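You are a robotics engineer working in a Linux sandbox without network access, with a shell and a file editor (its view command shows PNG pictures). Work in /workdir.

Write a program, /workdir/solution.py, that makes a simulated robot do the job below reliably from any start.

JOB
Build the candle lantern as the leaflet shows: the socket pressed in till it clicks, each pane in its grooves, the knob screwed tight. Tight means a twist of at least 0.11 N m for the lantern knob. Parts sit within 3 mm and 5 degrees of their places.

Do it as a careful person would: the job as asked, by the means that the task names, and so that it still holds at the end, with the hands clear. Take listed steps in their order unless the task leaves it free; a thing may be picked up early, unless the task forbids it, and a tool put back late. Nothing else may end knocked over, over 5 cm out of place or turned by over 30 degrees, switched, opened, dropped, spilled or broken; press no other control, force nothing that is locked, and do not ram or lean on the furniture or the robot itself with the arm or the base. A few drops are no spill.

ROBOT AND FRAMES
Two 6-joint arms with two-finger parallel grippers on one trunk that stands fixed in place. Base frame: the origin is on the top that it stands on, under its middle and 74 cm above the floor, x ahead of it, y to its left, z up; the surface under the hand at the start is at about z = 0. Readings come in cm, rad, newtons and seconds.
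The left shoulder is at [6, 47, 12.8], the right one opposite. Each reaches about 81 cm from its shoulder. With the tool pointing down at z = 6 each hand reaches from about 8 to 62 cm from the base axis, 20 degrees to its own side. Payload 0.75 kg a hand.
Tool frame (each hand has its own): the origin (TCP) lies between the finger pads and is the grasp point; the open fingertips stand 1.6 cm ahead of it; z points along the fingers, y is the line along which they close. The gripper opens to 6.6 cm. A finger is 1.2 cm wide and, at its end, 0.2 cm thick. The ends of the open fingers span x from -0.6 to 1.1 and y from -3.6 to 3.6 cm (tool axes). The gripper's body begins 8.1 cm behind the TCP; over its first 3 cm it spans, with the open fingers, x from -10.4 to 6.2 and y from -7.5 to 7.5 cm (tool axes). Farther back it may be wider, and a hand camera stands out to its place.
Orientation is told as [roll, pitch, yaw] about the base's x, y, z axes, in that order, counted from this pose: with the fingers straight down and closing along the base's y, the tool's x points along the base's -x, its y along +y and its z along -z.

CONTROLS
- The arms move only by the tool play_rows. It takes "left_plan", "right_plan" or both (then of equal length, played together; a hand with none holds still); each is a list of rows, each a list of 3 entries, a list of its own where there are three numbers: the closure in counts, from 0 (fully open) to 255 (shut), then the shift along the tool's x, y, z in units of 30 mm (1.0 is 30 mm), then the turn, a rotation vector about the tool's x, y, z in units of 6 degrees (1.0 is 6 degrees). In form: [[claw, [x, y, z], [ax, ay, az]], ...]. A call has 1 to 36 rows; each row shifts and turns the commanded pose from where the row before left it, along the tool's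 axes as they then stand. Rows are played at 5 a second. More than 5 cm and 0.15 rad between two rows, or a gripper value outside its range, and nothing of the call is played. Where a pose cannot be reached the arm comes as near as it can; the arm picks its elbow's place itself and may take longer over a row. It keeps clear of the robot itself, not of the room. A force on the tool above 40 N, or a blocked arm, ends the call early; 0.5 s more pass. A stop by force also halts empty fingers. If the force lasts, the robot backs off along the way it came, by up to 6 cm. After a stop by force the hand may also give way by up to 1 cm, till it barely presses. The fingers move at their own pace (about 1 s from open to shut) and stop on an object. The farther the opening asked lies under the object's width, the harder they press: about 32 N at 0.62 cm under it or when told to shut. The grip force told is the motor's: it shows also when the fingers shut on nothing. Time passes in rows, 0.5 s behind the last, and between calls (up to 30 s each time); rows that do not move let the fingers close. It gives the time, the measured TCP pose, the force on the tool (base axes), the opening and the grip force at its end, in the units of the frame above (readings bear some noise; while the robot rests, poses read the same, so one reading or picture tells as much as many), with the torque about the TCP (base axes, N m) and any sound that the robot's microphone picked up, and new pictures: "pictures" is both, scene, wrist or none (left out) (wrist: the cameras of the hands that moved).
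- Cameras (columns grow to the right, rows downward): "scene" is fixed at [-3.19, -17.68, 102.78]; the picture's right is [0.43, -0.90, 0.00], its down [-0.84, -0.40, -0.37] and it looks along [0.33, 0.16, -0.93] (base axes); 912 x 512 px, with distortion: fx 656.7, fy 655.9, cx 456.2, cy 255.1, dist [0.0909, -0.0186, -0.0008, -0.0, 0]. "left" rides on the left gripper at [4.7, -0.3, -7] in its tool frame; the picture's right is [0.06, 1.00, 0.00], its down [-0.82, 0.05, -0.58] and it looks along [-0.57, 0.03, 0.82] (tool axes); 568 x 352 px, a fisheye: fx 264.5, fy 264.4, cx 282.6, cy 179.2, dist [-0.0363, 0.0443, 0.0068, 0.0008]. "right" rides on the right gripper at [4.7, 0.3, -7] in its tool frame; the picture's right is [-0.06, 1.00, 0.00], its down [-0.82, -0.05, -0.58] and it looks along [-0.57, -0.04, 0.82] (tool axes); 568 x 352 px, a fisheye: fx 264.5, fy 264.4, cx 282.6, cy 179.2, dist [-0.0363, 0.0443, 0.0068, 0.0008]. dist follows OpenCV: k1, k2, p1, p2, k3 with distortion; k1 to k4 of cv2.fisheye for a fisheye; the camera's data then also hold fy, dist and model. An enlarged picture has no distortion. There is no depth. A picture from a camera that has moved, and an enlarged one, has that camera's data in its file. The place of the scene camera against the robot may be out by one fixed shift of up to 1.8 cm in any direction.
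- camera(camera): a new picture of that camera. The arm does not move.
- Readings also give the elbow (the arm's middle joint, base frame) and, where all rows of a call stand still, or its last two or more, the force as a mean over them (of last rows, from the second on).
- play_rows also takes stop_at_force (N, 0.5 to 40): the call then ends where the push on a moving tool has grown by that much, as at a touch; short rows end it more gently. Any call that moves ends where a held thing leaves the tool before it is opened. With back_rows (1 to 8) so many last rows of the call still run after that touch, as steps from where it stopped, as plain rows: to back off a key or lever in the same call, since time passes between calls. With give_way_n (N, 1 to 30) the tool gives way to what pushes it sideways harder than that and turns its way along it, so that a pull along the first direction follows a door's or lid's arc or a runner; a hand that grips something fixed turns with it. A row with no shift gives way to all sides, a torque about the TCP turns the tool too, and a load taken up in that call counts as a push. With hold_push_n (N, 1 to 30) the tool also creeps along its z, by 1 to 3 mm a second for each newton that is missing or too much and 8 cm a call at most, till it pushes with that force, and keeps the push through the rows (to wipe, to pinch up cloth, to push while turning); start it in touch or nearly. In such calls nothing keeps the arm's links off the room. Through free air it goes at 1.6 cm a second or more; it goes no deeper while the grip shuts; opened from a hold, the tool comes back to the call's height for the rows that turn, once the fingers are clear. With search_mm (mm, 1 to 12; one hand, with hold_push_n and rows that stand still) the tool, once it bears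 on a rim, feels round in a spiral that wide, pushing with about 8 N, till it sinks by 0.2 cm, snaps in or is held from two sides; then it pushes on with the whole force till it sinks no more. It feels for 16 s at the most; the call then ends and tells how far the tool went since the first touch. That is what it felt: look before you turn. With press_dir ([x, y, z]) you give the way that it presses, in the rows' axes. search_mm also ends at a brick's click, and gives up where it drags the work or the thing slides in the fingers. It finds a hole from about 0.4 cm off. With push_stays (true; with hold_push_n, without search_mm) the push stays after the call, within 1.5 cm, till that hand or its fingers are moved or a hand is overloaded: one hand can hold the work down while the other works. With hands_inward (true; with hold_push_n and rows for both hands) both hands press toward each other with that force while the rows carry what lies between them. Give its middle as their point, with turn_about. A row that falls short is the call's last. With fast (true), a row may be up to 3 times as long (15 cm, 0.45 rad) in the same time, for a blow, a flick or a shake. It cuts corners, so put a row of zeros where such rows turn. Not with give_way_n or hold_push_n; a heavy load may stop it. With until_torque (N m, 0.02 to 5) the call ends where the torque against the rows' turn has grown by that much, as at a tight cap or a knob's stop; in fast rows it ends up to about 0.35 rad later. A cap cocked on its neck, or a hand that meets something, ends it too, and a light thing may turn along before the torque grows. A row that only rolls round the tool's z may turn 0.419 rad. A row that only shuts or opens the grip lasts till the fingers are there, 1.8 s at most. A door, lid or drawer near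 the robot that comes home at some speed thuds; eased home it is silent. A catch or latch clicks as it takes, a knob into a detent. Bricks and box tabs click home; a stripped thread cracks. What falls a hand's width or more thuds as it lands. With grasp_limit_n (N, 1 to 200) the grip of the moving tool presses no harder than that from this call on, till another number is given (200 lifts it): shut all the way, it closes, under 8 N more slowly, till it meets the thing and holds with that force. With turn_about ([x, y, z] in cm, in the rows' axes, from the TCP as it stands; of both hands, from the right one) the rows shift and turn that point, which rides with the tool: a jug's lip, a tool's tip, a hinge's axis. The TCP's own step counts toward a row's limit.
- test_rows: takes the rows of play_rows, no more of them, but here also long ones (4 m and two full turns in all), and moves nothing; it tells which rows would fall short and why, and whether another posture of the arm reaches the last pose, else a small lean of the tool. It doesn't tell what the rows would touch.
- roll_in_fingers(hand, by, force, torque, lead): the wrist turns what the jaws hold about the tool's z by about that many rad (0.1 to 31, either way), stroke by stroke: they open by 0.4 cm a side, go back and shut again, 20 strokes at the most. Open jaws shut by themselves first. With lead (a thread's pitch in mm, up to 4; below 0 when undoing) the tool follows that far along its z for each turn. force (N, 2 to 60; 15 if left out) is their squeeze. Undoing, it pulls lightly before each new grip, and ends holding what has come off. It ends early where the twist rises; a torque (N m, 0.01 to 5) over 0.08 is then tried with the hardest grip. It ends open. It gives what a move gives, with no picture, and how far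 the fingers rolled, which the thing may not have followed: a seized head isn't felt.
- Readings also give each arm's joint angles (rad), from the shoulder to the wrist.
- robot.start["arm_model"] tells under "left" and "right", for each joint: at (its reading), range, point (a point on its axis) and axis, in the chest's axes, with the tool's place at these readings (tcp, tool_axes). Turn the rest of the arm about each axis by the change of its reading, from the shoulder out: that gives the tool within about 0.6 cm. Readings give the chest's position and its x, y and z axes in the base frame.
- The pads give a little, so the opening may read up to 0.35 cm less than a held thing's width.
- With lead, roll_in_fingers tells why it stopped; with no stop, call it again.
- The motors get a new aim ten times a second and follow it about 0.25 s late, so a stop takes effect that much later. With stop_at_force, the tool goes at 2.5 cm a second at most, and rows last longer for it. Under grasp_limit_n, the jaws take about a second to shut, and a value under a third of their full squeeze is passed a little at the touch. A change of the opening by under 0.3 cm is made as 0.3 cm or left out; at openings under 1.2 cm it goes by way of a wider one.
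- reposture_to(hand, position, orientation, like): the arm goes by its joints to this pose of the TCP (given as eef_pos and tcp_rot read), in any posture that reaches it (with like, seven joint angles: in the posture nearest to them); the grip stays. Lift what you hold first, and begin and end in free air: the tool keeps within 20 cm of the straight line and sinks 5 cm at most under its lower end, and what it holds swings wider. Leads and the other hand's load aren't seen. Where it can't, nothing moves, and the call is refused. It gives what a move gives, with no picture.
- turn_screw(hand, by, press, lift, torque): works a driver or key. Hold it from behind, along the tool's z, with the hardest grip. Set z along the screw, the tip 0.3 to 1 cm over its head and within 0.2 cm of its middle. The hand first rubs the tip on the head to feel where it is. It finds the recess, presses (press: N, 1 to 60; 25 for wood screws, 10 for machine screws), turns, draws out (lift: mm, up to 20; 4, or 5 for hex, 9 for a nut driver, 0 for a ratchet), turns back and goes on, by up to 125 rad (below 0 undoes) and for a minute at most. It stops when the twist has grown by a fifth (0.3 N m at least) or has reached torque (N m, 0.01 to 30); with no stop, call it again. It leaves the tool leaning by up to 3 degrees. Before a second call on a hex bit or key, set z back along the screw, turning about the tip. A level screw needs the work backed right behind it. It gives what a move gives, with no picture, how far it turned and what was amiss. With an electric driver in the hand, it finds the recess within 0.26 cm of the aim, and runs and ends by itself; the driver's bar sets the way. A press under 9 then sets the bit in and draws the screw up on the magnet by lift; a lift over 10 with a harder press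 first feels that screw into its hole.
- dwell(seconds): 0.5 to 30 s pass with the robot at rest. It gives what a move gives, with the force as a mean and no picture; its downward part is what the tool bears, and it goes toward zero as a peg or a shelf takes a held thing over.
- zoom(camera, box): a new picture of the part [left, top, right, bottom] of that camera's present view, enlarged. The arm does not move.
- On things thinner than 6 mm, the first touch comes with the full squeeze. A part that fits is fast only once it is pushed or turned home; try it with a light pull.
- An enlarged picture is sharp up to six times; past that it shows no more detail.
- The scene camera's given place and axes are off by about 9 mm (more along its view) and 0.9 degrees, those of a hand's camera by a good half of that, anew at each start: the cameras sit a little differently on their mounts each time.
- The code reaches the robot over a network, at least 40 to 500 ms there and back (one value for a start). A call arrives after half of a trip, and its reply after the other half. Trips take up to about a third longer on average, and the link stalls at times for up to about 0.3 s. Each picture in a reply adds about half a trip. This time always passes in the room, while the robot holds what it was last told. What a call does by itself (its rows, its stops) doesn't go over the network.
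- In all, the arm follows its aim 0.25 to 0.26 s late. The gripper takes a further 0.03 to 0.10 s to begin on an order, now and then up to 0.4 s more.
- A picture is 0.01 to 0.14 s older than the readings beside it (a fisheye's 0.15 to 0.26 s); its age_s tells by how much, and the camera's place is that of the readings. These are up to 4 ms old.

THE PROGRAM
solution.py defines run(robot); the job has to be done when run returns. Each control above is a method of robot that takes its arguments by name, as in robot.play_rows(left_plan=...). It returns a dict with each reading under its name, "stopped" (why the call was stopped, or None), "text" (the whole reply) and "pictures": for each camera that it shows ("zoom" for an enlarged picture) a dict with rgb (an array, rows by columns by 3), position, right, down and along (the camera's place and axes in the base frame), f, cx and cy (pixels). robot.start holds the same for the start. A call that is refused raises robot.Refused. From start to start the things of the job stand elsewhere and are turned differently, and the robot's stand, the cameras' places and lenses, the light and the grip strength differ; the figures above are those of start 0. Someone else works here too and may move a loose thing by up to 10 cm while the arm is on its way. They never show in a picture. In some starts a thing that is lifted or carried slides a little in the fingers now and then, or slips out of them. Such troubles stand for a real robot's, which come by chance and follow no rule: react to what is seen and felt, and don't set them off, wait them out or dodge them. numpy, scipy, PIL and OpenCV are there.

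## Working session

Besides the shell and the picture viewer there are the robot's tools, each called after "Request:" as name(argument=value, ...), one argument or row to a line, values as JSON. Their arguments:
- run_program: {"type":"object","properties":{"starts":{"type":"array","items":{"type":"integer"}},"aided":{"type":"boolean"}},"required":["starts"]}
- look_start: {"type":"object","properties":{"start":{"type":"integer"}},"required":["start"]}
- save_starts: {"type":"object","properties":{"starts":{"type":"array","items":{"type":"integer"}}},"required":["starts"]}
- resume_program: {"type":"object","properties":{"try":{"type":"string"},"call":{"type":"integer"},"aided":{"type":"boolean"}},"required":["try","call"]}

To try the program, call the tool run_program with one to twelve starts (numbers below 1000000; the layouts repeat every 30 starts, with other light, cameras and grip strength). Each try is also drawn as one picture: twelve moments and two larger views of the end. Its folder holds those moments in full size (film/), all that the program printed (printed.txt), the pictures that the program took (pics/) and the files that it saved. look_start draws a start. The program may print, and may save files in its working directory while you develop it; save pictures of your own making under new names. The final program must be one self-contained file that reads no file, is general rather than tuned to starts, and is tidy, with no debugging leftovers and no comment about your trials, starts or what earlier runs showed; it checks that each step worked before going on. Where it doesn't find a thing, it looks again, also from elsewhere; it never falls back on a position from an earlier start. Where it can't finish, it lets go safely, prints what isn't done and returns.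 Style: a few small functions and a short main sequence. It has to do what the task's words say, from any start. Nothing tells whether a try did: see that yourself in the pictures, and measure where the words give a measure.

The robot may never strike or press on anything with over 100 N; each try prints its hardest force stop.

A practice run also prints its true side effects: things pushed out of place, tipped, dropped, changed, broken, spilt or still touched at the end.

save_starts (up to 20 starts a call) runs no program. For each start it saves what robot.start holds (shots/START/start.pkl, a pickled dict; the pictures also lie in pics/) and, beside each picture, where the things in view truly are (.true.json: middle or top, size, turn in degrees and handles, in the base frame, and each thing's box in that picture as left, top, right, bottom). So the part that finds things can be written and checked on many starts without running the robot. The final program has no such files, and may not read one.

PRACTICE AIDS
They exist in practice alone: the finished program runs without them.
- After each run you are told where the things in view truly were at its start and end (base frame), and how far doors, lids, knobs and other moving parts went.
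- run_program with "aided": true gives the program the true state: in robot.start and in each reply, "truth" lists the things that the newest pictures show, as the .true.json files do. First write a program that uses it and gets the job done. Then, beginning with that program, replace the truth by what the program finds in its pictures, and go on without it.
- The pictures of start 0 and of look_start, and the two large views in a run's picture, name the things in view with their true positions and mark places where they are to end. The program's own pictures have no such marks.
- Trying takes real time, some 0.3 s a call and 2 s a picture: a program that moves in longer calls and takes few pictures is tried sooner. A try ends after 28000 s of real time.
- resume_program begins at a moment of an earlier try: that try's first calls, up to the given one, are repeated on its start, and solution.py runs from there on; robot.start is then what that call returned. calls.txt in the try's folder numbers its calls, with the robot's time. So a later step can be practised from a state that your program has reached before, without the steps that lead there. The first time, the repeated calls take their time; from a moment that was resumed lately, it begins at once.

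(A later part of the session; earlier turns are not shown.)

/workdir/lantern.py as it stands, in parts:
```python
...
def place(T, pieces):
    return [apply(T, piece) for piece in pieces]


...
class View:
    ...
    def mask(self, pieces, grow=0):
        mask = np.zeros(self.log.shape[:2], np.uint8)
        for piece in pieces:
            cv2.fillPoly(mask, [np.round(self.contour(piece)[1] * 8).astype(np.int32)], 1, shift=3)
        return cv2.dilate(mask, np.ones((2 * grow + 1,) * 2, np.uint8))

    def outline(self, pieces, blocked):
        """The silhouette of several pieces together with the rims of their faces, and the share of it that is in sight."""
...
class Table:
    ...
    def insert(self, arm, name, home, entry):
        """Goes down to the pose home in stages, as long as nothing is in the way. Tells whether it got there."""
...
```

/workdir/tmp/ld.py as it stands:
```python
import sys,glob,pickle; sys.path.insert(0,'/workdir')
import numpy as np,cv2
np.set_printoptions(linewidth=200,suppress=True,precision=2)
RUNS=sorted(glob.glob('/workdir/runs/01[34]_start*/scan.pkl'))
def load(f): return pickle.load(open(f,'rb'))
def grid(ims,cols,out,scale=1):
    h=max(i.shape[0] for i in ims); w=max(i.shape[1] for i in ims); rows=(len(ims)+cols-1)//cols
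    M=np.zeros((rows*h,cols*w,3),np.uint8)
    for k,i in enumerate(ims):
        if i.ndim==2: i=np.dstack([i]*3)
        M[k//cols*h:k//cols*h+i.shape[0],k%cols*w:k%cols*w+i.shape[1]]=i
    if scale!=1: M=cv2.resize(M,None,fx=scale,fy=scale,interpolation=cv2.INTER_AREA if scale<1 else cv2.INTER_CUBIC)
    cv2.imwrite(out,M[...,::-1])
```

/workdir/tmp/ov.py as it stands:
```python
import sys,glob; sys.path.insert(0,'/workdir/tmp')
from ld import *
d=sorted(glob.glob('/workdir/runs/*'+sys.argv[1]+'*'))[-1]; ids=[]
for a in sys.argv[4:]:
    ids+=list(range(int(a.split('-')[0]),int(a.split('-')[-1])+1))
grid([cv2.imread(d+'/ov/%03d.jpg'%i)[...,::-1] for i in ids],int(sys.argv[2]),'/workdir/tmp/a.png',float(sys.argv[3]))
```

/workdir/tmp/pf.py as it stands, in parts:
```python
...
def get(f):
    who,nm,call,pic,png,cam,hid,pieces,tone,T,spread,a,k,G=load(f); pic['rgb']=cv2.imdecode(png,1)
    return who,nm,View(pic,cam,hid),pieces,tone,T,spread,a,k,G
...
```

Request:
run_program(
  starts=[69,71,79],
)

```text
start 69: the program ran to its end; ended at 688 s after 368 calls; force stops 0; side effects: none; picture: runs/037_start69/film.png
truly, at the start (base frame, cm): lantern base middle [17.4, -5.7, 1.1], turned -42.0 degrees; votive candle middle [14.6, 16.9, 2.9], turned 108.0 degrees; grooved post middle [20.5, 23.9, 5.5], turned 90.0 degrees; amber pane middle [33.5, 23.8, 4.4], turned 0.0 degrees; grooved post middle [20.5, 19.3, 5.5], turned 90.0 degrees; amber pane middle [33.5, 19.4, 4.4], turned 0.0 degrees; grooved post middle [20.5, 14.7, 5.5], turned 90.0 degrees; amber pane middle [33.5, 14.8, 4.4], turned 0.0 degrees; grooved post middle [20.5, 10.1, 5.5], turned 90.0 degrees; amber pane middle [33.5, 10.0, 4.4], turned 0.0 degrees; crown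 frame middle [34.9, -5.2, 0.9], turned -123.0 degrees; lantern roof middle [24.8, -47.9, 3.4], turned -37.0 degrees; copper cowl middle [35.4, -35.3, 0.8], turned 80.0 degrees; candle socket middle [13.5, 33.3, 1.3], turned -38.0 degrees; lantern knob middle [45.5, -49.1, 1.2], turned 49.0 degrees; lantern leaflet middle [55.4, -10.9, 13.3], turned -91.0 degrees
truly, at the end (base frame, cm): lantern base middle [-0.4, 20.6, 1.1], turned -54.0 degrees; votive candle middle [-0.4, 20.5, 4.3], turned 5.0 degrees; grooved post middle [5.2, 19.7, 6.0], turned 127.0 degrees; amber pane middle [1.9, 17.3, 6.1], turned -144.0 degrees; grooved post middle [0.4, 26.2, 6.0], turned -144.0 degrees; amber pane middle [32.9, 23.0, 2.6], turned 0.0 degrees; grooved post middle [-6.0, 21.5, 6.0], turned -54.0 degrees; amber pane middle [33.5, 14.8, 4.4], turned 0.0 degrees; grooved post middle [-1.3, 15.0, 6.0], turned 36.0 degrees; amber pane middle [33.5, 10.0, 4.4], turned 0.0 degrees; crown frame middle [34.9, -5.2, 0.9], turned -123.0 degrees; lantern roof middle [24.8, -47.9, 3.4], turned -37.0 degrees; copper cowl middle [35.4, -35.3, 0.8], turned 80.0 degrees; candle socket middle [-0.4, 20.6, 2.3], turned -36.0 degrees; lantern knob middle [45.5, -49.1, 1.2], turned 49.0 degrees; wick bridge middle [29.5, 49.0, 0.8], turned -90.0 degrees
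socket: the fingers landed on something
pane 2: the pane 2 does not go in
pane 2: the pane 2 does not go in
pane 2: the pane 2 does not go in
pane 2: the pane 2 does not go in
pane 2: the pane 2 does not go in
pane 2: the pane 2 does not go in
pane 2: the pane 2 does not go in
pane 2: the pane 2 does not go in
pane 2: the pane 2 does not go in
pane 2: the pane 2 does not go in
Stopped: the pane 2 does not go in. Not done: pane 2, pane 3, pane 4, crown, roof, cowl, knob

start 71: the program ran to its end; ended at 557 s after 329 calls; force stops 0; side effects: none; picture: runs/037_start71/film.png
truly, at the start (base frame, cm): lantern base middle [20.0, 0.3, 1.1], turned -169.0 degrees; votive candle middle [10.4, 25.6, 2.9], turned -3.0 degrees; grooved post middle [20.5, 38.9, 5.5], turned 90.0 degrees; amber pane middle [33.5, 38.8, 4.4], turned 0.0 degrees; grooved post middle [20.5, 34.3, 5.5], turned 90.0 degrees; amber pane middle [33.5, 34.4, 4.4], turned 0.0 degrees; grooved post middle [20.5, 29.7, 5.5], turned 90.0 degrees; amber pane middle [33.5, 29.8, 4.4], turned 0.0 degrees; grooved post middle [20.5, 25.1, 5.5], turned 90.0 degrees; amber pane middle [33.5, 25.0, 4.4], turned 0.0 degrees; crown frame middle [25.9, -20.0, 0.9], turned -4.0 degrees; lantern roof middle [6.5, -30.4, 3.4], turned 165.0 degrees; copper cowl middle [32.5, -36.3, 0.8], turned -6.0 degrees; candle socket middle [27.1, 13.0, 1.3], turned -44.0 degrees; lantern knob middle [38.2, -15.8, 1.2], turned -109.0 degrees; lantern leaflet middle [55.0, -7.3, 13.3], turned -82.0 degrees
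truly, at the end (base frame, cm): lantern base middle [1.4, 21.2, 1.1], turned -145.0 degrees; votive candle middle [1.4, 21.1, 4.3], turned -27.0 degrees; grooved post middle [7.0, 20.2, 6.0], turned 125.0 degrees; amber pane middle [33.5, 38.8, 4.4], turned 0.0 degrees; grooved post middle [2.4, 26.7, 6.0], turned -144.0 degrees; amber pane middle [3.8, 17.9, 6.1], turned -145.0 degrees; grooved post middle [-4.2, 22.1, 6.0], turned -55.0 degrees; amber pane middle [4.8, 23.4, 6.1], turned -55.0 degrees; grooved post middle [0.4, 15.6, 6.0], turned 35.0 degrees; amber pane middle [-1.0, 24.4, 6.1], turned -145.0 degrees; crown frame middle [25.9, -20.0, 0.9], turned -4.0 degrees; lantern roof middle [6.5, -30.4, 3.4], turned 165.0 degrees; copper cowl middle [32.5, -36.3, 0.8], turned -6.0 degrees; candle socket middle [1.4, 21.2, 2.3], turned -84.0 degrees; lantern knob middle [38.2, -15.8, 1.2], turned -109.0 degrees; wick bridge middle [29.5, 64.0, 0.8], turned -90.0 degrees
pane 4: the pane 4 is not where it was
pane 4: the pane 4 is not where it was
pane 4: the pane 4 is not where it was
pane 4: the pane 4 is not where it was
pane 4: the pane 4 is not where it was
pane 4: the pane 4 is not where it was
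pane 4: the pane 4 is not where it was
pane 4: the pane 4 is not where it was
pane 4: the pane 4 is not where it was
pane 4: the pane 4 is not where it was
Stopped: the pane 4 is not where it was. Not done: pane 4, crown, roof, cowl, knob

start 79: the program ran to its end; ended at 392 s after 216 calls; force stops 0; side effects: none; picture: runs/037_start79/film.png
truly, at the start (base frame, cm): lantern base middle [27.4, 6.3, 1.1], turned -64.0 degrees; votive candle middle [37.5, -20.7, 2.9], turned -52.0 degrees; grooved post middle [25.5, 33.9, 5.5], turned 90.0 degrees; amber pane middle [38.5, 33.8, 4.4], turned 0.0 degrees; grooved post middle [25.5, 29.3, 5.5], turned 90.0 degrees; amber pane middle [38.5, 29.4, 4.4], turned 0.0 degrees; grooved post middle [25.5, 24.7, 5.5], turned 90.0 degrees; amber pane middle [38.5, 24.8, 4.4], turned 0.0 degrees; grooved post middle [25.5, 20.1, 5.5], turned 90.0 degrees; amber pane middle [38.5, 20.0, 4.4], turned 0.0 degrees; crown frame middle [19.8, -18.3, 0.9], turned 148.0 degrees; lantern roof middle [24.0, -38.1, 3.4], turned -51.0 degrees; copper cowl middle [57.4, -31.3, 0.8], turned 21.0 degrees; candle socket middle [41.3, -0.6, 1.3], turned -79.0 degrees; lantern knob middle [41.8, -27.8, 1.2], turned 21.0 degrees; lantern leaflet middle [61.1, -2.1, 13.3], turned -85.0 degrees
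truly, at the end (base frame, cm): lantern base middle [12.6, 18.4, 1.1], turned -123.0 degrees; votive candle middle [15.0, 0.3, 2.9], turned 38.0 degrees; grooved post middle [25.5, 33.9, 5.5], turned 90.0 degrees; amber pane middle [38.5, 33.8, 4.4], turned 0.0 degrees; grooved post middle [25.5, 29.3, 5.5], turned 90.0 degrees; amber pane middle [38.5, 29.4, 4.4], turned 0.0 degrees; grooved post middle [25.5, 24.7, 5.5], turned 90.0 degrees; amber pane middle [38.5, 24.8, 4.4], turned 0.0 degrees; grooved post middle [25.5, 20.1, 5.5], turned 90.0 degrees; amber pane middle [38.5, 20.0, 4.4], turned 0.0 degrees; crown frame middle [19.8, -18.3, 0.9], turned 148.0 degrees; lantern roof middle [24.0, -38.1, 3.4], turned -51.0 degrees; copper cowl middle [57.4, -31.3, 0.8], turned 21.0 degrees; candle socket middle [12.6, 18.3, 2.3], turned -79.0 degrees; lantern knob middle [41.8, -27.8, 1.2], turned 21.0 degrees; pouring pan middle [26.5, 59.0, 1.1], turned -90.0 degrees
candle: the lantern is not where it was
candle: the lantern is not where it was
candle: the lantern is not where it was
candle: the lantern is not where it was
candle: the lantern is not where it was
candle: the lantern is not where it was
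candle: the lantern is not where it was
candle: the lantern is not where it was
candle: the lantern is not where it was
candle: the lantern is not where it was
Stopped: the lantern is not where it was. Not done: candle, post 1, post 2, post 3, post 4, pane 1, pane 2, pane 3, pane 4, crown, roof, cowl, knob
```

```bash
cd /workdir; cut -c1-190 runs/037_start79/log.txt | head -120
```

```text
  4   10 fit#1 calibrate  p [25.86 24.69 25.98] d [-0.01 -0.31  0.03] [-0.1   0.18 -0.1 ] match 0.94 seen 0.40 f 434
  4   10 fit#2 calibrate  p [25.87 25.   25.94] d [ 0.   -0.   -0.01] [-0.02  0.07 -0.06] match 0.95 seen 0.42 f 434
  4   10 fit#3 calibrate  p [25.87 25.   25.95] d [ 0.  0. -0.] [-0.03  0.05 -0.06] match 0.95 seen 0.42 f 434
  9   20 fit#4 calibrate  p [ 25.78 -25.33  26.06] d [-0.31 -0.53  0.73] [-0.07  0.16 -1.28] match 0.75 seen 0.33 f 439
  9   20 fit#5 calibrate  p [ 26.08 -24.79  25.31] d [-0.01  0.01 -0.02] [-0.34 -0.13 -0.39] match 0.80 seen 0.35 f 439
  9   20 fit#6 calibrate  p [ 26.09 -24.8   25.33] d [-0.  0. -0.] [-0.17 -0.09 -0.16] match 0.80 seen 0.35 f 439
 11   22 fit#7 calibrate  p [ 19.55 -18.65  26.65] d [-0.31 -0.55  0.71] [-0.12  0.19 -1.29] match 0.81 seen 0.33 f 439
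 11   22 fit#8 calibrate  p [ 19.85 -18.09  25.93] d [-0.01  0.01 -0.01] [-0.31 -0.1  -0.37] match 0.86 seen 0.35 f 439
 11   22 fit#9 calibrate  p [ 19.86 -18.1   25.94] d [-0.  0.  0.] [-0.16 -0.08 -0.14] match 0.85 seen 0.35 f 439
 13   25 fit#10 calibrate  p [ 31.89 -30.29  25.85] d [ 0.09 -0.45 -0.36] [-0.33  0.23 -0.08] match 0.93 seen 0.43 f 439
 13   25 fit#11 calibrate  p [ 31.8  -29.84  26.19] d [ 0.   -0.   -0.02] [-0.04  0.15  0.05] match 0.96 seen 0.41 f 439
 13   25 fit#12 calibrate  p [ 31.8  -29.84  26.21] d [ 0.  0. -0.] [-0.    0.05  0.03] match 0.97 seen 0.41 f 439
 38   60 where {'posts': [28.3, 31.2], 'panes': [35.4, 27.1], 'base': [24.7, 5.8], 'socket': [45.2, 2.2], 'candle': [34.8, -20.4], 'crown': [17.4, -18.4], 'roof': [22.1, -35.9], 'cowl': [53.
 41   77 fit#13 measure roof p [ 21.98 -37.75  -0.3 ] d [-0.02  0.05 -0.3 ] [1.57 4.09 0.22] match 1.00 seen 1.00 f 696
 41   77  lean right [-4.05 -1.69  0.  ]
 44   80 fit#14 measure roof p [ 23.8  -37.55   0.17] d [-0.08  0.05  0.17] [ 0.26  0.   -0.15] match 1.00 seen 1.00 f 696
 44   80  lean right [-4.31 -1.65 -2.96]
 48   90 fit#15 measure posts p [26.45 30.89 -0.97] d [ 0.06  0.08 -0.97] [ 7.63 -1.3  -0.13] match 0.83 seen 1.00 f 381
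 48   90  lean left [ 7.33 -2.54  0.  ]
 51   92 fit#16 measure posts p [26.95 27.52  0.02] d [0.05 0.04 0.02] [ 0.01 -0.05  0.04] match 0.92 seen 1.00 f 444
 51   92  lean left [ 7.38 -2.51  4.6 ]
 51   92 where {'posts': [26.5, 27.5], 'panes': [39.6, 28.2], 'base': [29.3, 7.2], 'socket': [41.1, -0.6], 'candle': [37.4, -20.6], 'crown': [19.7, -19.2], 'roof': [23.4, -37.9], 'cowl': [57
 51   92 PICK base left [29.28  7.19 -0.  ]
 54  109 fit#17 measure base p [28.34  6.36 -0.11] d [-0.94 -0.83 -0.11] [-0.48 -0.45  0.07] match 0.98 seen 0.94 f 532
 54  109  lean left [ 7.6  -1.89  4.6 ]
 57  114  land left n 2 miss 0.088 dz -0.05
 58  114 fit#18 measure base p [28.04  6.5  -0.2 ] d [-0.18  0.02 -0.08] [0.03 0.02 0.18] match 0.98 seen 0.84 f 215
 59  116  push left miss [0.04 0.03 0.04] F [-0.7, -0.2, 2.3]
 60  117  grip left 3.44 30.1 [24.81  4.44  2.75]
 63  126  push left miss [-0.04  0.04  0.24] F [-1.3, 5.6, 19.7]
 65  129 SAVED socket call 65
 65  129 PICK socket left [41.09 -0.58 -0.  ]
 68  135 fit#19 measure socket p [41.34 -0.98 -0.42] d [ 0.25 -0.4  -0.42] [-0.2   0.53  0.  ] match 0.81 seen 1.00 f 817
 70  138  land left n 1 miss 0.079 dz -0.22
 71  138 fit#20 measure socket p [41.3  -1.04 -0.44] d [-0.05 -0.06 -0.03] [-0.22  0.65 -0.01] match 0.82 seen 1.00 f 743
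 72  140  push left miss [-0.08 -0.09  0.17] F [1.0, -0.3, 1.6]
 73  141  push left miss [-0.16 -0.09  0.05] F [-0.1, -1.1, 0.8]
 74  142  grip left 4.03 29.8 [41.3  -1.34  2.55]
 77  150  push left miss [-0.    0.05  0.19] F [-0.4, 1.9, 3.5]
 79  153 PICK socket left [27.51  9.55 -0.  ]
 82  157 fit#21 measure socket p [27.99 10.14 -0.08] d [ 0.48  0.59 -0.08] [-0.06 -0.14  0.01] match 0.81 seen 1.00 f 916
 86  165  land left n 3 miss 0.036 dz 0.10
 87  165 fit#22 measure socket p [27.93 10.1  -0.14] d [-0.07 -0.04 -0.06] [ 0.04 -0.13 -0.01] match 0.81 seen 1.00 f 821
 88  166  push left miss [-0.07  0.1   0.07] F [0.7, -1.0, 2.8]
 89  168  grip left 4.12 30.0 [27.96 10.02  2.93]
 92  174 fit#23 inspect socket p [ 0.04 -0.01 -0.02] d [ 0.04 -0.01 -0.02] [-0.17 -1.58  0.12] match 0.83 seen 0.77 f 754
 93  174 fit#24 sight  p [14.03 18.45 -0.07] d [ 0.08 -0.08 -0.07] [ 0.07  0.2  -0.45] match 0.95 seen 0.74 f 316
 93  174  lean left [ 7.37 -1.97  4.6 ]
 94  177  land left n 1 miss 0.166 dz -0.03
 95  177 fit#25 sight  p [13.96 18.47 -0.1 ] d [-0.1   0.03 -0.05] [ 0.02 -0.04  0.09] match 0.96 seen 0.84 f 274
 95  177  lean left [ 7.43 -1.98  4.68]
 96  180  land left n 1 miss 0.042 dz 0.00
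 97  181  sink dz 0.16 F [-0.4, 1.5, 5.4] turn [-0.26 -1.94 -1.86] tq [-0.    0.01 -0.02]
 98  183 SOUND heard: snap
 98  183  push left miss [-0.04 -0.04  0.43] F [-2.2, 4.3, 14.6]
 98  183 DEPTH -0.07 off 0.07
101  185 fit#26 sight  p [14.07 18.44 -0.06] d [ 0.11 -0.03  0.04] [-0.01 -0.02 -0.08] match 0.97 seen 0.91 f 324
101  185  lean left [ 7.44 -1.97  4.68]
102  187  grip left 0.0 23.8 [13.38 18.05  8.15]
103  189  land left n 1 miss 0.044 dz -0.13
104  190 SAVED candle call 104
104  190 PICK candle right [ 37.41 -20.59  -0.  ]
108  202 fit#27 measure candle p [ 37.45 -21.03  -0.14] d [ 0.04 -0.45 -0.14] [ 0.28 -0.59 -0.  ] match 0.97 seen 1.00 f 913
111  208  land right n 2 miss 0.057 dz 0.01
112  208 fit#28 measure candle p [ 37.49 -21.03  -0.16] d [ 0.04  0.   -0.01] [ 0.25 -0.46  0.03] match 0.79 seen 1.00 f 828
113  210  push right miss [ 0.07 -0.18 -0.02] F [0.2, 0.3, 1.2]
114  211  grip right 3.44 30.3 [ 37.67 -21.08   4.46]
117  219  push right miss [ 0.15 -0.07  0.19] F [0.3, -0.4, 8.2]
119  222 PICK candle left [15.16 -0.07 -0.  ]
123  237 fit#29 measure candle p [15.98  0.51 -0.42] d [ 0.82  0.58 -0.42] [-0.58 -0.26  0.01] match 0.98 seen 1.00 f 926
127  244  land left n 3 miss 0.054 dz 0.03
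128  244 fit#30 measure candle p [15.86  0.49 -0.44] d [-0.12 -0.02 -0.02] [-0.39  0.09 -0.01] match 0.77 seen 1.00 f 824
129  246  push left miss [ 0.14 -0.04  0.04] F [-0.2, -0.3, 0.9]
130  248  grip left 3.42 30.0 [16.03  0.21  4.27]
133  256 fit#31 inspect candle p [ 0.11 -0.    0.03] d [ 0.11 -0.    0.03] [-0.28 -1.59 -0.07] match 0.75 seen 0.58 f 702
134  256 fit#32 sight  p [14.3  17.39 -0.03] d [ 0.23 -1.05  0.03] [-0.02 -0.06  0.1 ] match 0.40 seen 0.86 f 244
136  260 fit#33 find_lantern  p [13.56 18.31  0.08] d [-0.51 -0.13  0.14] [-0.01  0.1  -0.46] match 0.95 seen 0.88 f 264
138  263 fit#34 find_lantern  p [14.69 18.6   0.12] d [0.62 0.16 0.18] [-0.02  0.04 -0.51] match 0.92 seen 0.81 f 264
138  263 TROUBLE candle Trouble('the lantern is not where it was') left [12.35 25.65 31.26] 3.42
138  263 SAVED trouble138 call 138
139  264  push left miss [ 0.02 -0.24 -0.2 ] F [-0.4, 1.7, -3.2]
141  268 fit#35 inspect candle p [ 0. -0.  0.] d [ 0. -0.  0.] [ 0.    0.03 -0.08] match 0.86 seen 0.58 f 710
142  268 fit#36 sight  p [14.03 17.09 -0.1 ] d [ 0.46 -1.21 -0.1 ] [0.27 0.08 0.56] match 0.37 seen 0.82 f 237
144  272 fit#37 find_lantern  p [13.56 18.32  0.07] d [-0.01  0.02  0.07] [-0.03  0.05  0.03] match 0.97 seen 0.87 f 264
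146  276 fit#38 find_lantern  p [14.68 18.54  0.09] d [1.12 0.23 0.09] [0.02 0.02 0.01] match 0.97 seen 0.80 f 264
146  276 TROUBLE candle Trouble('the lantern is not where it was') left [11.87 24.85 31.05] 3.42
146  276 SAVED trouble146 call 146
147  277  push left miss [-0.16 -0.06 -0.15] F [-0.1, 2.8, -3.0]
149  280 fit#39 inspect candle p [ 0. -0.  0.] d [ 0. -0.  0.] [-0.04  0.01 -0.05] match 0.82 seen 0.61 f 710
150  280 fit#40 sight  p [14.13 17.26 -0.11] d [ 0.58 -1.07 -0.11] [0.21 0.13 0.49] match 0.36 seen 0.82 f 237
152  284 fit#41 find_lantern  p [13.47 18.37 -0.  ] d [-0.08  0.05 -0.  ] [-0.04  0.09 -0.03] match 0.94 seen 0.90 f 264
154  288 fit#42 find_lantern  p [14.68 18.57  0.07] d [1.13 0.25 0.07] [0.   0.05 0.02] match 0.95 seen 0.81 f 264
154  288 TROUBLE candle Trouble('the lantern is not where it was') left [11.94 25.52 30.92] 3.42
154  288 SAVED trouble154 call 154
155  290  push left miss [-0.05 -0.19 -0.22] F [-1.1, 2.6, -3.2]
157  293 fit#43 inspect candle p [ 0.01 -0.   -0.  ] d [ 0.01 -0.   -0.  ] [-0.07 -0.12  0.01] match 0.78 seen 0.61 f 710
158  293 fit#44 sight  p [14.12 17.29 -0.1 ] d [ 0.65 -1.08 -0.1 ] [0.32 0.07 0.57] match 0.41 seen 0.83 f 240
160  297 fit#45 find_lantern  p [13.56 18.37  0.03] d [0.08 0.   0.03] [-0.03  0.04  0.04] match 0.91 seen 0.86 f 264
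162  301 fit#46 find_lantern  p [14.69 18.56  0.07] d [1.21 0.19 0.07] [ 0.    0.07 -0.09] match 0.95 seen 0.82 f 264
162  301 TROUBLE candle Trouble('the lantern is not where it was') left [11.72 25.41 31.37] 3.42
162  301 SAVED trouble162 call 162
163  303  push left miss [ 0.05 -0.36 -0.36] F [-1.3, 1.9, -3.7]
165  306 fit#47 inspect candle p [ 0.02 -0.   -0.01] d [ 0.02 -0.   -0.01] [ 0.02 -0.2   0.01] match 0.87 seen 0.58 f 710
166  306 fit#48 sight  p [14.14 17.31 -0.1 ] d [ 0.58 -1.06 -0.1 ] [0.21 0.1  0.48] match 0.37 seen 0.79 f 236
168  310 fit#49 find_lantern  p [13.54 18.32  0.05] d [-0.02 -0.05  0.05] [-0.03  0.05 -0.01] match 1.00 seen 0.87 f 264
170  312 fit#50 find_lantern  p [14.67 18.62  0.06] d [1.11 0.25 0.06] [ 0.03  0.04 -0.07] match 0.95 seen 0.82 f 264
170  312 TROUBLE candle Trouble('the lantern is not where it was') left [11.8  25.48 31.06] 3.42
170  312 SAVED trouble170 call 170
171  314  push left miss [ 0.03 -0.33 -0.11] F [-0.3, 1.3, -4.4]
173  317 fit#51 inspect candle p [ 0.01 -0.   -0.  ] d [ 0.01 -0.   -0.  ] [-0.08 -0.06 -0.05] match 0.91 seen 0.56 f 714
174  317 fit#52 sight  p [14.06 17.22 -0.1 ] d [ 0.52 -1.1  -0.1 ] [0.17 0.14 0.4 ] match 0.36 seen 0.79 f 239
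176  321 fit#53 find_lantern  p [13.54 18.31  0.01] d [ 0.01 -0.    0.01] [-0.03  0.09 -0.  ] match 0.95 seen 0.87 f 264
178  325 fit#54 find_lantern  p [14.7  18.64  0.05] d [1.16 0.32 0.05] [-0.01  0.05 -0.02] match 0.95 seen 0.81 f 264
178  325 TROUBLE candle Trouble('the lantern is not where it was') left [11.53 25.54 31.08] 3.42
178  325 SAVED trouble178 call 178
179  327  push left miss [ 0.26 -0.31 -0.36] F [-0.4, 2.5, -3.5]
181  330 fit#55 inspect candle p [-0.03  0.    0.02] d [-0.03  0.    0.02] [-0.06  0.27 -0.02] match 0.83 seen 0.57 f 714
182  330 fit#56 sight  p [14.06 17.23 -0.12] d [ 0.52 -1.09 -0.12] [0.17 0.17 0.52] match 0.36 seen 0.81 f 239
184  334 fit#57 find_lantern  p [13.52 18.31  0.09] d [-0.02 -0.01  0.09] [-0.02  0.1  -0.04] match 0.95 seen 0.91 f 264
186  337 fit#58 find_lantern  p [14.68 18.58  0.06] d [1.13 0.26 0.06] [ 0.01  0.02 -0.01] match 0.93 seen 0.81 f 264
```

```bash
cd /workdir && python tmp/ov.py 037_start79 3 0.7 32 33 34 15 16 26
```

```text
(no output)
```

View /workdir/tmp/a.png

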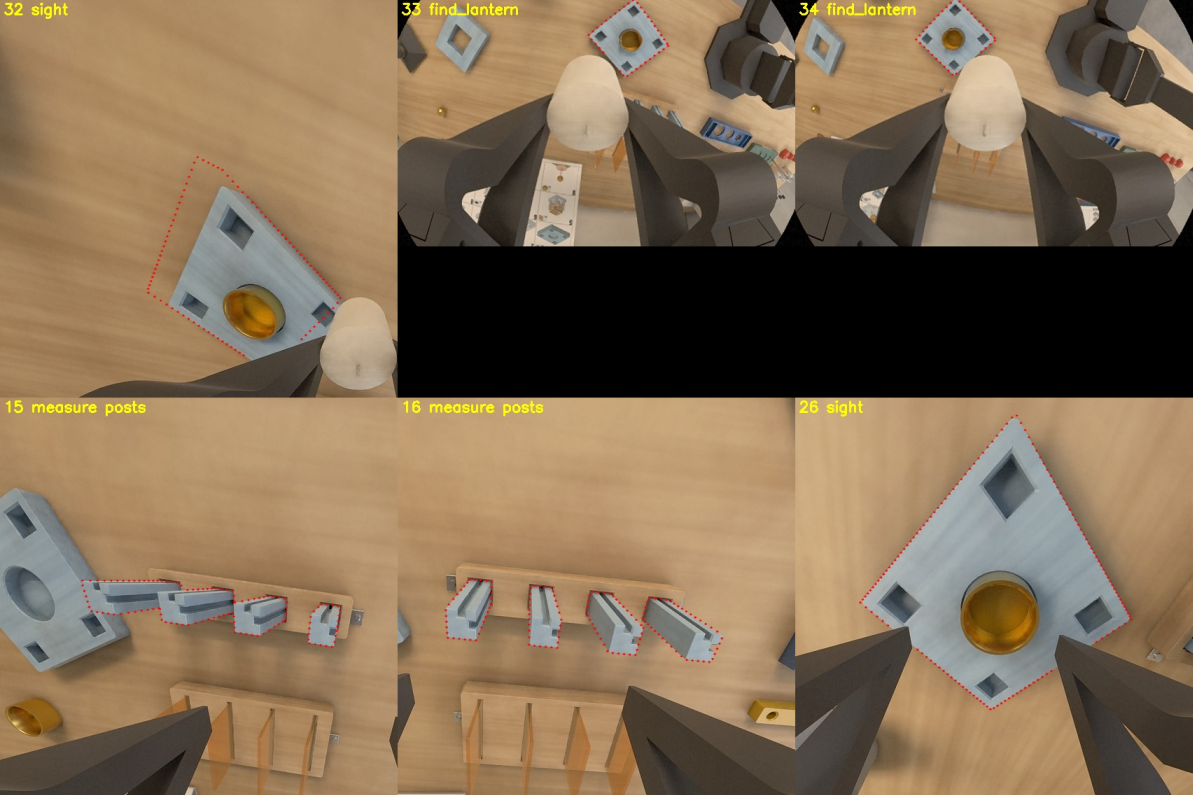

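```bash
cd /workdir && cat tmp/pf.py | head -40; grep -n "pane 2" runs/037_start69/log.txt | head -3; awk '/SAVED pane 1/,0' runs/037_start69/log.txt | cut -c1-175 | head -75
```

```text
from ld import *
from lantern import *
def get(f):
    who,nm,call,pic,png,cam,hid,pieces,tone,T,spread,a,k,G=load(f); pic['rgb']=cv2.imdecode(png,1)
    return who,nm,View(pic,cam,hid),pieces,tone,T,spread,a,k,G
def fits(run,who,name=''):
    for f in sorted(glob.glob('/workdir/runs/%s*/ov/*.pkl'%run)):
        x=load(f)
        if x[0]==who and x[1].startswith(name): yield f.split('start')[1].replace('/ov/',':')[:-4],get(f)
def draw(v,pieces,G,txt=''):
    im=(255*(v.picture['rgb']/255.)**.65).astype(np.uint8)
    for u in v.outline(place(G,pieces),v.mask(v.hidden,4))[1][::2]: cv2.circle(im,tuple((u*8).round().astype(int)),8,(255,0,0),-1,cv2.LINE_AA,3)
    cv2.putText(im,txt,(5,20),0,.7,(255,255,0),2); return im
if __name__=='__main__':
  for tag,(who,nm,v,pieces,tone,T,spread,a,k,G) in fits('034','measure','pane'):
    r=[fit(v,pieces,tone,G@frame((dx,0,0)),spread,0.5) for dx in (-1.5,-1,-.5,0,.5,1,1.5)]
    b=max(r,key=lambda x:x[1])
    print(tag,'prior',T[:2,3],'old',G[:3,3],'best',b[0][:3,3],'%.2f'%b[1],'|',' '.join('%+.1f:%.2f'%((x[0]-b[0])[0,3],x[1]) for x in r))
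167:240  473 SAVED pane 2 call 240
168:240  473 PICK pane 2 left [32.96 19.41  0.5 ]
169:243  482 fit#52 measure pane 2 p [31.84 19.25 -0.4 ] d [-1.12 -0.16 -0.9 ] [-1.55  0.15 -3.17] match 0.35 seen 1.00 f 749
214  424 SAVED pane 1 call 214
214  424 PICK pane 1 left [32.8 24.   0.5]
217  429 fit#46 measure pane 1 p [33.55 23.8   0.4 ] d [ 0.75 -0.2  -0.1 ] [ 0.49 -0.23 -3.42] match 0.72 seen 1.00 f 754
217  429 fit#47 measure pane 1 p [33.55 23.8   0.4 ] d [ 0.   0.  -0.1] [ 0.49 -0.3  -3.4 ] match 0.73 seen 1.00 f 754
220  436  land left n 2 miss 0.104 dz -0.07
221  437  push left miss [ 0.01 -0.01 -0.07] F [0.0, -1.2, 1.6]
222  439  grip left 0.2 28.8 [33.32 23.93  7.89]
225  448 fit#48 inspect pane 1 p [-0.01  0.01 -0.09] d [-0.01  0.01 -0.09] [-0.11 -0.66 -0.62] match 0.67 seen 0.72 f 515
226  448 fit#49 sight  p [ 0.04 21.1  -0.29] d [-0.12  0.07 -0.09] [-0.21 -0.5  -0.35] match 0.76 seen 0.97 f 455
226  448  lean left [ 0.16 -1.9   3.13]
227  452  land left n 1 miss 0.120 dz -0.09
228  452 fit#50 sight  p [-0.2  21.1  -0.17] d [-0.07 -0.07  0.06] [0.02 0.08 0.08] match 0.73 seen 0.88 f 500
228  452  lean left [ 0.08 -1.91  3.27]
231  458  land left n 3 miss 0.049 dz 0.09
232  460  sink dz -0.02 F [0.4, -0.5, 2.4] turn [-1.97 -0.14 -0.01] tq [ 0.07 -0.05  0.04]
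233  460 fit#51 inspect pane 1 p [ 0.29 -0.01 -0.05] d [ 0.29 -0.01 -0.05] [ 0.08 -2.23  0.23] match 0.76 seen 0.71 f 516
234  463  push left miss [ 0.07 -0.03 -0.02] F [0.5, -0.5, 1.8]
235  465  push left miss [ 0.09 -0.03  0.01] F [0.4, 0.6, 1.6]
236  467  push left miss [ 0.08 -0.08 -0.05] F [0.7, 0.3, 1.5]
237  469  push left miss [ 0.08 -0.08 -0.04] F [0.7, -0.1, 1.4]
238  470  push left miss [ 0.19 -0.17  0.5 ] F [2.4, 3.1, 18.5]
238  470 DEPTH 0.00 off 0.35
240  473 SAVED pane 2 call 240
240  473 PICK pane 2 left [32.96 19.41  0.5 ]
243  482 fit#52 measure pane 2 p [31.84 19.25 -0.4 ] d [-1.12 -0.16 -0.9 ] [-1.55  0.15 -3.17] match 0.35 seen 1.00 f 749
243  482 fit#53 measure pane 2 p [33.38 19.34  0.43] d [ 1.54  0.09 -0.07] [-2.11  0.77 -3.33] match 0.71 seen 1.00 f 749
245  486  land left n 1 miss 0.087 dz -0.07
246  488  push left miss [ 0.08  0.03 -0.06] F [0.3, 0.1, 2.8]
247  489  grip left 0.2 29.4 [33.21 19.42  7.83]
250  495 fit#54 inspect pane 2 p [-0.43  0.    0.17] d [-0.43  0.    0.17] [-0.17 -0.58 -0.28] match 0.87 seen 0.71 f 512
251  495 fit#55 sight  p [-0.41 21.13 -0.04] d [-0.22  0.05  0.14] [0.11 0.61 0.01] match 0.74 seen 1.00 f 440
251  495  lean left [-0.53 -2.04  3.27]
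252  498  land left n 1 miss 0.199 dz -0.22
253  498 fit#56 sight  p [-0.14 21.11 -0.08] d [0.06 0.01 0.02] [-0.09  0.16 -0.06] match 0.62 seen 0.88 f 514
253  498  lean left [-0.69 -1.93  3.29]
254  501  land left n 1 miss 0.033 dz -0.17
255  503  sink dz 0.38 F [0.9, -1.0, 10.7] turn [ 3.27 -4.82  0.23] tq [-0.06  0.29 -0.  ]
255  503 MISSED 8.48 off 0.12
256  504  push left miss [0.1  0.02 0.42] F [-0.8, -1.3, -2.9]
256  504 TROUBLE pane 2 Trouble('the pane 2 does not go in') left [ 2.98 23.91 19.91] 0.2
256  504 SAVED trouble256 call 256
257  506  push left miss [0.07 0.07 0.39] F [-0.7, -0.8, -2.7]
259  507 fit#57 inspect pane 2 p [-0.02  0.    0.03] d [-0.02  0.    0.03] [-0.02 -0.    0.01] match 0.86 seen 0.73 f 523
260  507 fit#58 sight  p [-0.23 21.15 -0.12] d [-0.15  0.01 -0.03] [ 0.13 -0.15 -0.01] match 0.73 seen 0.99 f 478
260  507  lean left [-0.53 -2.06  3.29]
261  511  land left n 1 miss 0.113 dz -0.29
262  511 fit#59 sight  p [-0.13 21.08 -0.1 ] d [ 0.16 -0.03 -0.  ] [-0.15  0.1   0.06] match 0.61 seen 0.87 f 508
262  511  lean left [-0.62 -1.9   3.48]
264  516  land left n 2 miss 0.044 dz 0.01
265  517  sink dz 0.31 F [1.1, -1.1, 11.6] turn [ 5.38 -6.69  0.26] tq [-0.03  0.22 -0.03]
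266  517 fit#60 inspect pane 2 p [ 0.01 -0.01 -0.06] d [ 0.01 -0.01 -0.06] [-0.41  1.33  0.1 ] match 0.91 seen 0.72 f 528
267  520  push left miss [ 0.15 -0.22  0.42] F [0.6, -2.3, 8.7]
267  520 MISSED 7.02 off 0.42
268  522  push left miss [-0.01  0.23  0.39] F [0.6, -0.7, -3.0]
268  522 TROUBLE pane 2 Trouble('the pane 2 does not go in') left [ 2.85 24.13 19.89] 0.2
268  522 SAVED trouble268 call 268
269  523  push left miss [0.02 0.27 0.29] F [-0.3, -0.9, -2.6]
271  525 fit#61 inspect pane 2 p [-0.29 -0.    0.25] d [-0.29 -0.    0.25] [ 0.02 16.95 -0.02] match 0.66 seen 0.70 f 528
272  525 fit#62 sight  p [-0.24 21.25 -0.12] d [-0.15  0.13 -0.01] [ 0.23 -0.18  0.41] match 0.79 seen 0.99 f 478
272  525  lean left [-0.42 -2.12  3.48]
273  529  land left n 1 miss 0.139 dz -0.25
274  529 fit#63 sight  p [ 0.07 21.25 -0.26] d [ 0.37  0.09 -0.18] [ 0.22 -0.16 -0.07] match 0.66 seen 0.97 f 455
274  529  lean left [-0.34 -2.39  3.75]
279  540  land left n 5 miss 0.049 dz 0.01
280  542  sink dz -0.03 F [-0.2, 0.0, 2.3] turn [-1.95  1.89  4.17] tq [-0.13  0.12  0.03]
281  542 fit#64 inspect pane 2 p [-0.16 -0.   -0.39] d [-0.16 -0.   -0.39] [ 0.2   5.65 -0.02] match 0.88 seen 0.74 f 490
281  542 MISSED 8.07 off 0.06
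282  544  push left miss [-0.07 -0.07  0.3 ] F [0.8, -0.9, -3.1]
282  544 TROUBLE pane 2 Trouble('the pane 2 does not go in') left [ 2.65 24.18 19.83] 0.2
282  544 SAVED trouble282 call 282
283  546  push left miss [0.02 0.16 0.22] F [-0.5, -0.9, -2.1]
285  547 fit#65 inspect pane 2 p [-0.06  0.   -0.06] d [-0.06  0.   -0.06] [ 0.04  1.32 -0.04] match 0.65 seen 0.73 f 490
286  547 fit#66 sight  p [-0.1  21.12 -0.22] d [-0.11 -0.03  0.02] [-0.09 -0.16  0.07] match 0.83 seen 1.00 f 420
286  547  lean left [-0.17 -2.33  3.75]
287  551  land left n 1 miss 0.103 dz -0.24
```

```bash
cd /workdir && grep -E "where|measure pane|PICK pane|TROUBLE" runs/037_start71/log.txt | cut -c1-175 | head -14
```

```text
 34   53 where {'posts': [21.3, 32.5], 'panes': [31.5, 28.2], 'base': [21.4, 0.0], 'socket': [29.0, 13.4], 'candle': [11.4, 25.1], 'crown': [28.7, -19.6], 'roof': [5.7, -30.6]
 47   86 where {'posts': [20.5, 31.9], 'panes': [33.6, 28.5], 'base': [20.3, -0.0], 'socket': [27.4, 12.6], 'candle': [10.5, 25.3], 'crown': [26.1, -20.1], 'roof': [6.8, -30.6
205  368 PICK pane 1 left [33.58 35.38  0.5 ]
208  373 fit#46 measure pane 1 p [33.67 34.58  0.31] d [ 0.08 -0.8  -0.19] [-1.07  0.32  0.39] match 0.68 seen 1.00 f 724
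208  373 fit#47 measure pane 1 p [33.67 34.58  0.31] d [ 0.   -0.   -0.19] [-1.06  0.32  0.4 ] match 0.68 seen 1.00 f 724
232  415 PICK pane 2 left [33.59 30.78  0.5 ]
235  422 fit#52 measure pane 2 p [33.76 29.99  0.28] d [ 0.18 -0.79 -0.22] [-0.97  0.16  0.3 ] match 0.73 seen 1.00 f 717
235  422 fit#53 measure pane 2 p [33.76 29.99  0.28] d [-0.   -0.   -0.22] [-0.97  0.21  0.28] match 0.74 seen 1.00 f 717
256  453 PICK pane 3 left [33.59 26.18  0.5 ]
259  457 fit#58 measure pane 3 p [33.97 24.8   0.29] d [ 0.38 -1.38 -0.21] [-1.86 -0.83  0.7 ] match 0.79 seen 1.00 f 709
259  457 fit#59 measure pane 3 p [33.97 24.8   0.29] d [ 0.   -0.   -0.21] [-1.87 -0.84  0.69] match 0.79 seen 1.00 f 709
280  491 PICK pane 4 left [33.59 21.58  0.5 ]
283  499 fit#64 measure pane 4 p [34.07 20.1   0.5 ] d [ 0.48 -1.48  0.  ] [-0. -0.  0.] match 0.00 seen 0.91 f 717
283  499 fit#65 measure pane 4 p [34.27 20.07  0.5 ] d [ 0.2  -0.03  0.  ] [ 0. -0. -0.] match 0.00 seen 0.87 f 717
```

```bash
cd /workdir && python tmp/ov.py 037_start69 3 0.85 54 55 56 59 60 63
```

```text
(no output)
```

View /workdir/tmp/a.png

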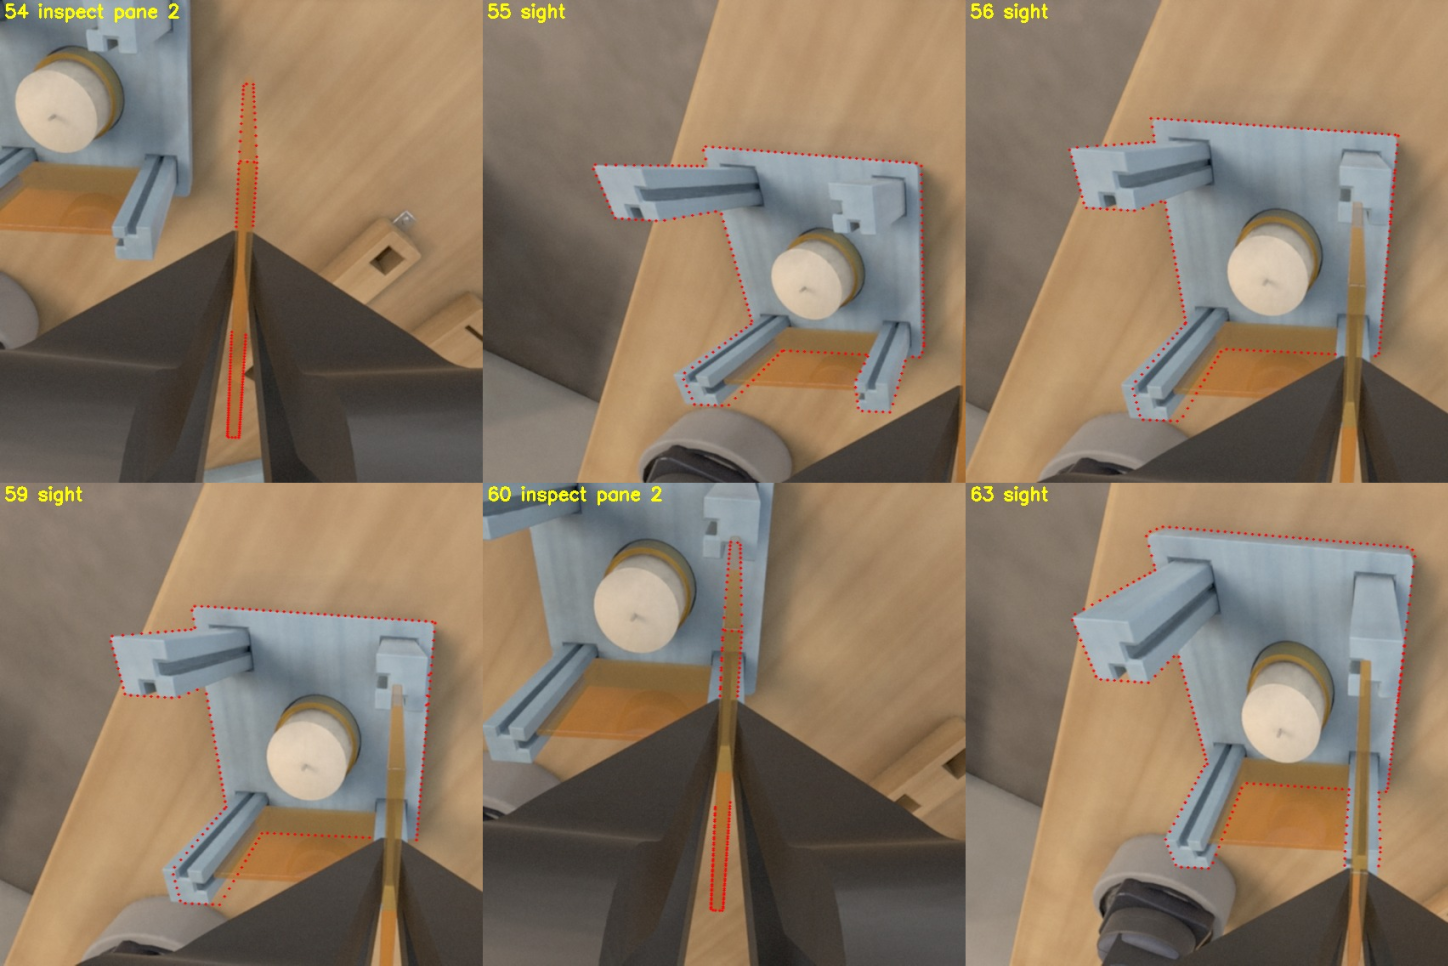

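```bash
cd /workdir && cat > tmp/crop.py <<'E'
import sys; sys.path.insert(0,'/workdir/tmp'); sys.path.insert(0,'/workdir')
from pf import *
# usage: crop.py run id:x,y,half ...
run=sys.argv[1]; ims=[]
for a in sys.argv[2:]:
    i,b=a.split(':'); x,y,h=map(int,b.split(','))
    who,nm,v,pieces,tone,T,spread,aa,k,G=get('/workdir/runs/%s/ov/%03d.pkl'%(run,int(i)))
    im=(255*(v.picture['rgb']/255.)**.8).astype(np.uint8)
    s=460/(2*h); M=np.float32([[s,0,-s*(x-h)],[0,s,-s*(y-h)]])
    c=cv2.warpAffine(im,M,(460,460),flags=cv2.INTER_CUBIC)
    for u in v.outline(place(G,pieces),v.mask(v.hidden,4))[1][::2]: cv2.circle(c,tuple(((M@np.r_[u,1])*8).round().astype(int)),8,(255,0,0),-1,cv2.LINE_AA,3)
    cv2.putText(c,i,(5,20),0,.7,(255,255,0),2); ims.append(c)
while len(ims)%3: ims.append(ims[0]*0)
cv2.imwrite('/workdir/tmp/a.png',np.vstack([np.hstack(ims[i:i+3]) for i in range(0,len(ims),3)])[...,::-1])
E
python tmp/crop.py 037_start69 56:455,235,50 59:480,245,50 60:290,70,50 54:290,130,70 54:275,480,70 60:275,470,70
```

```text
(no output)
```

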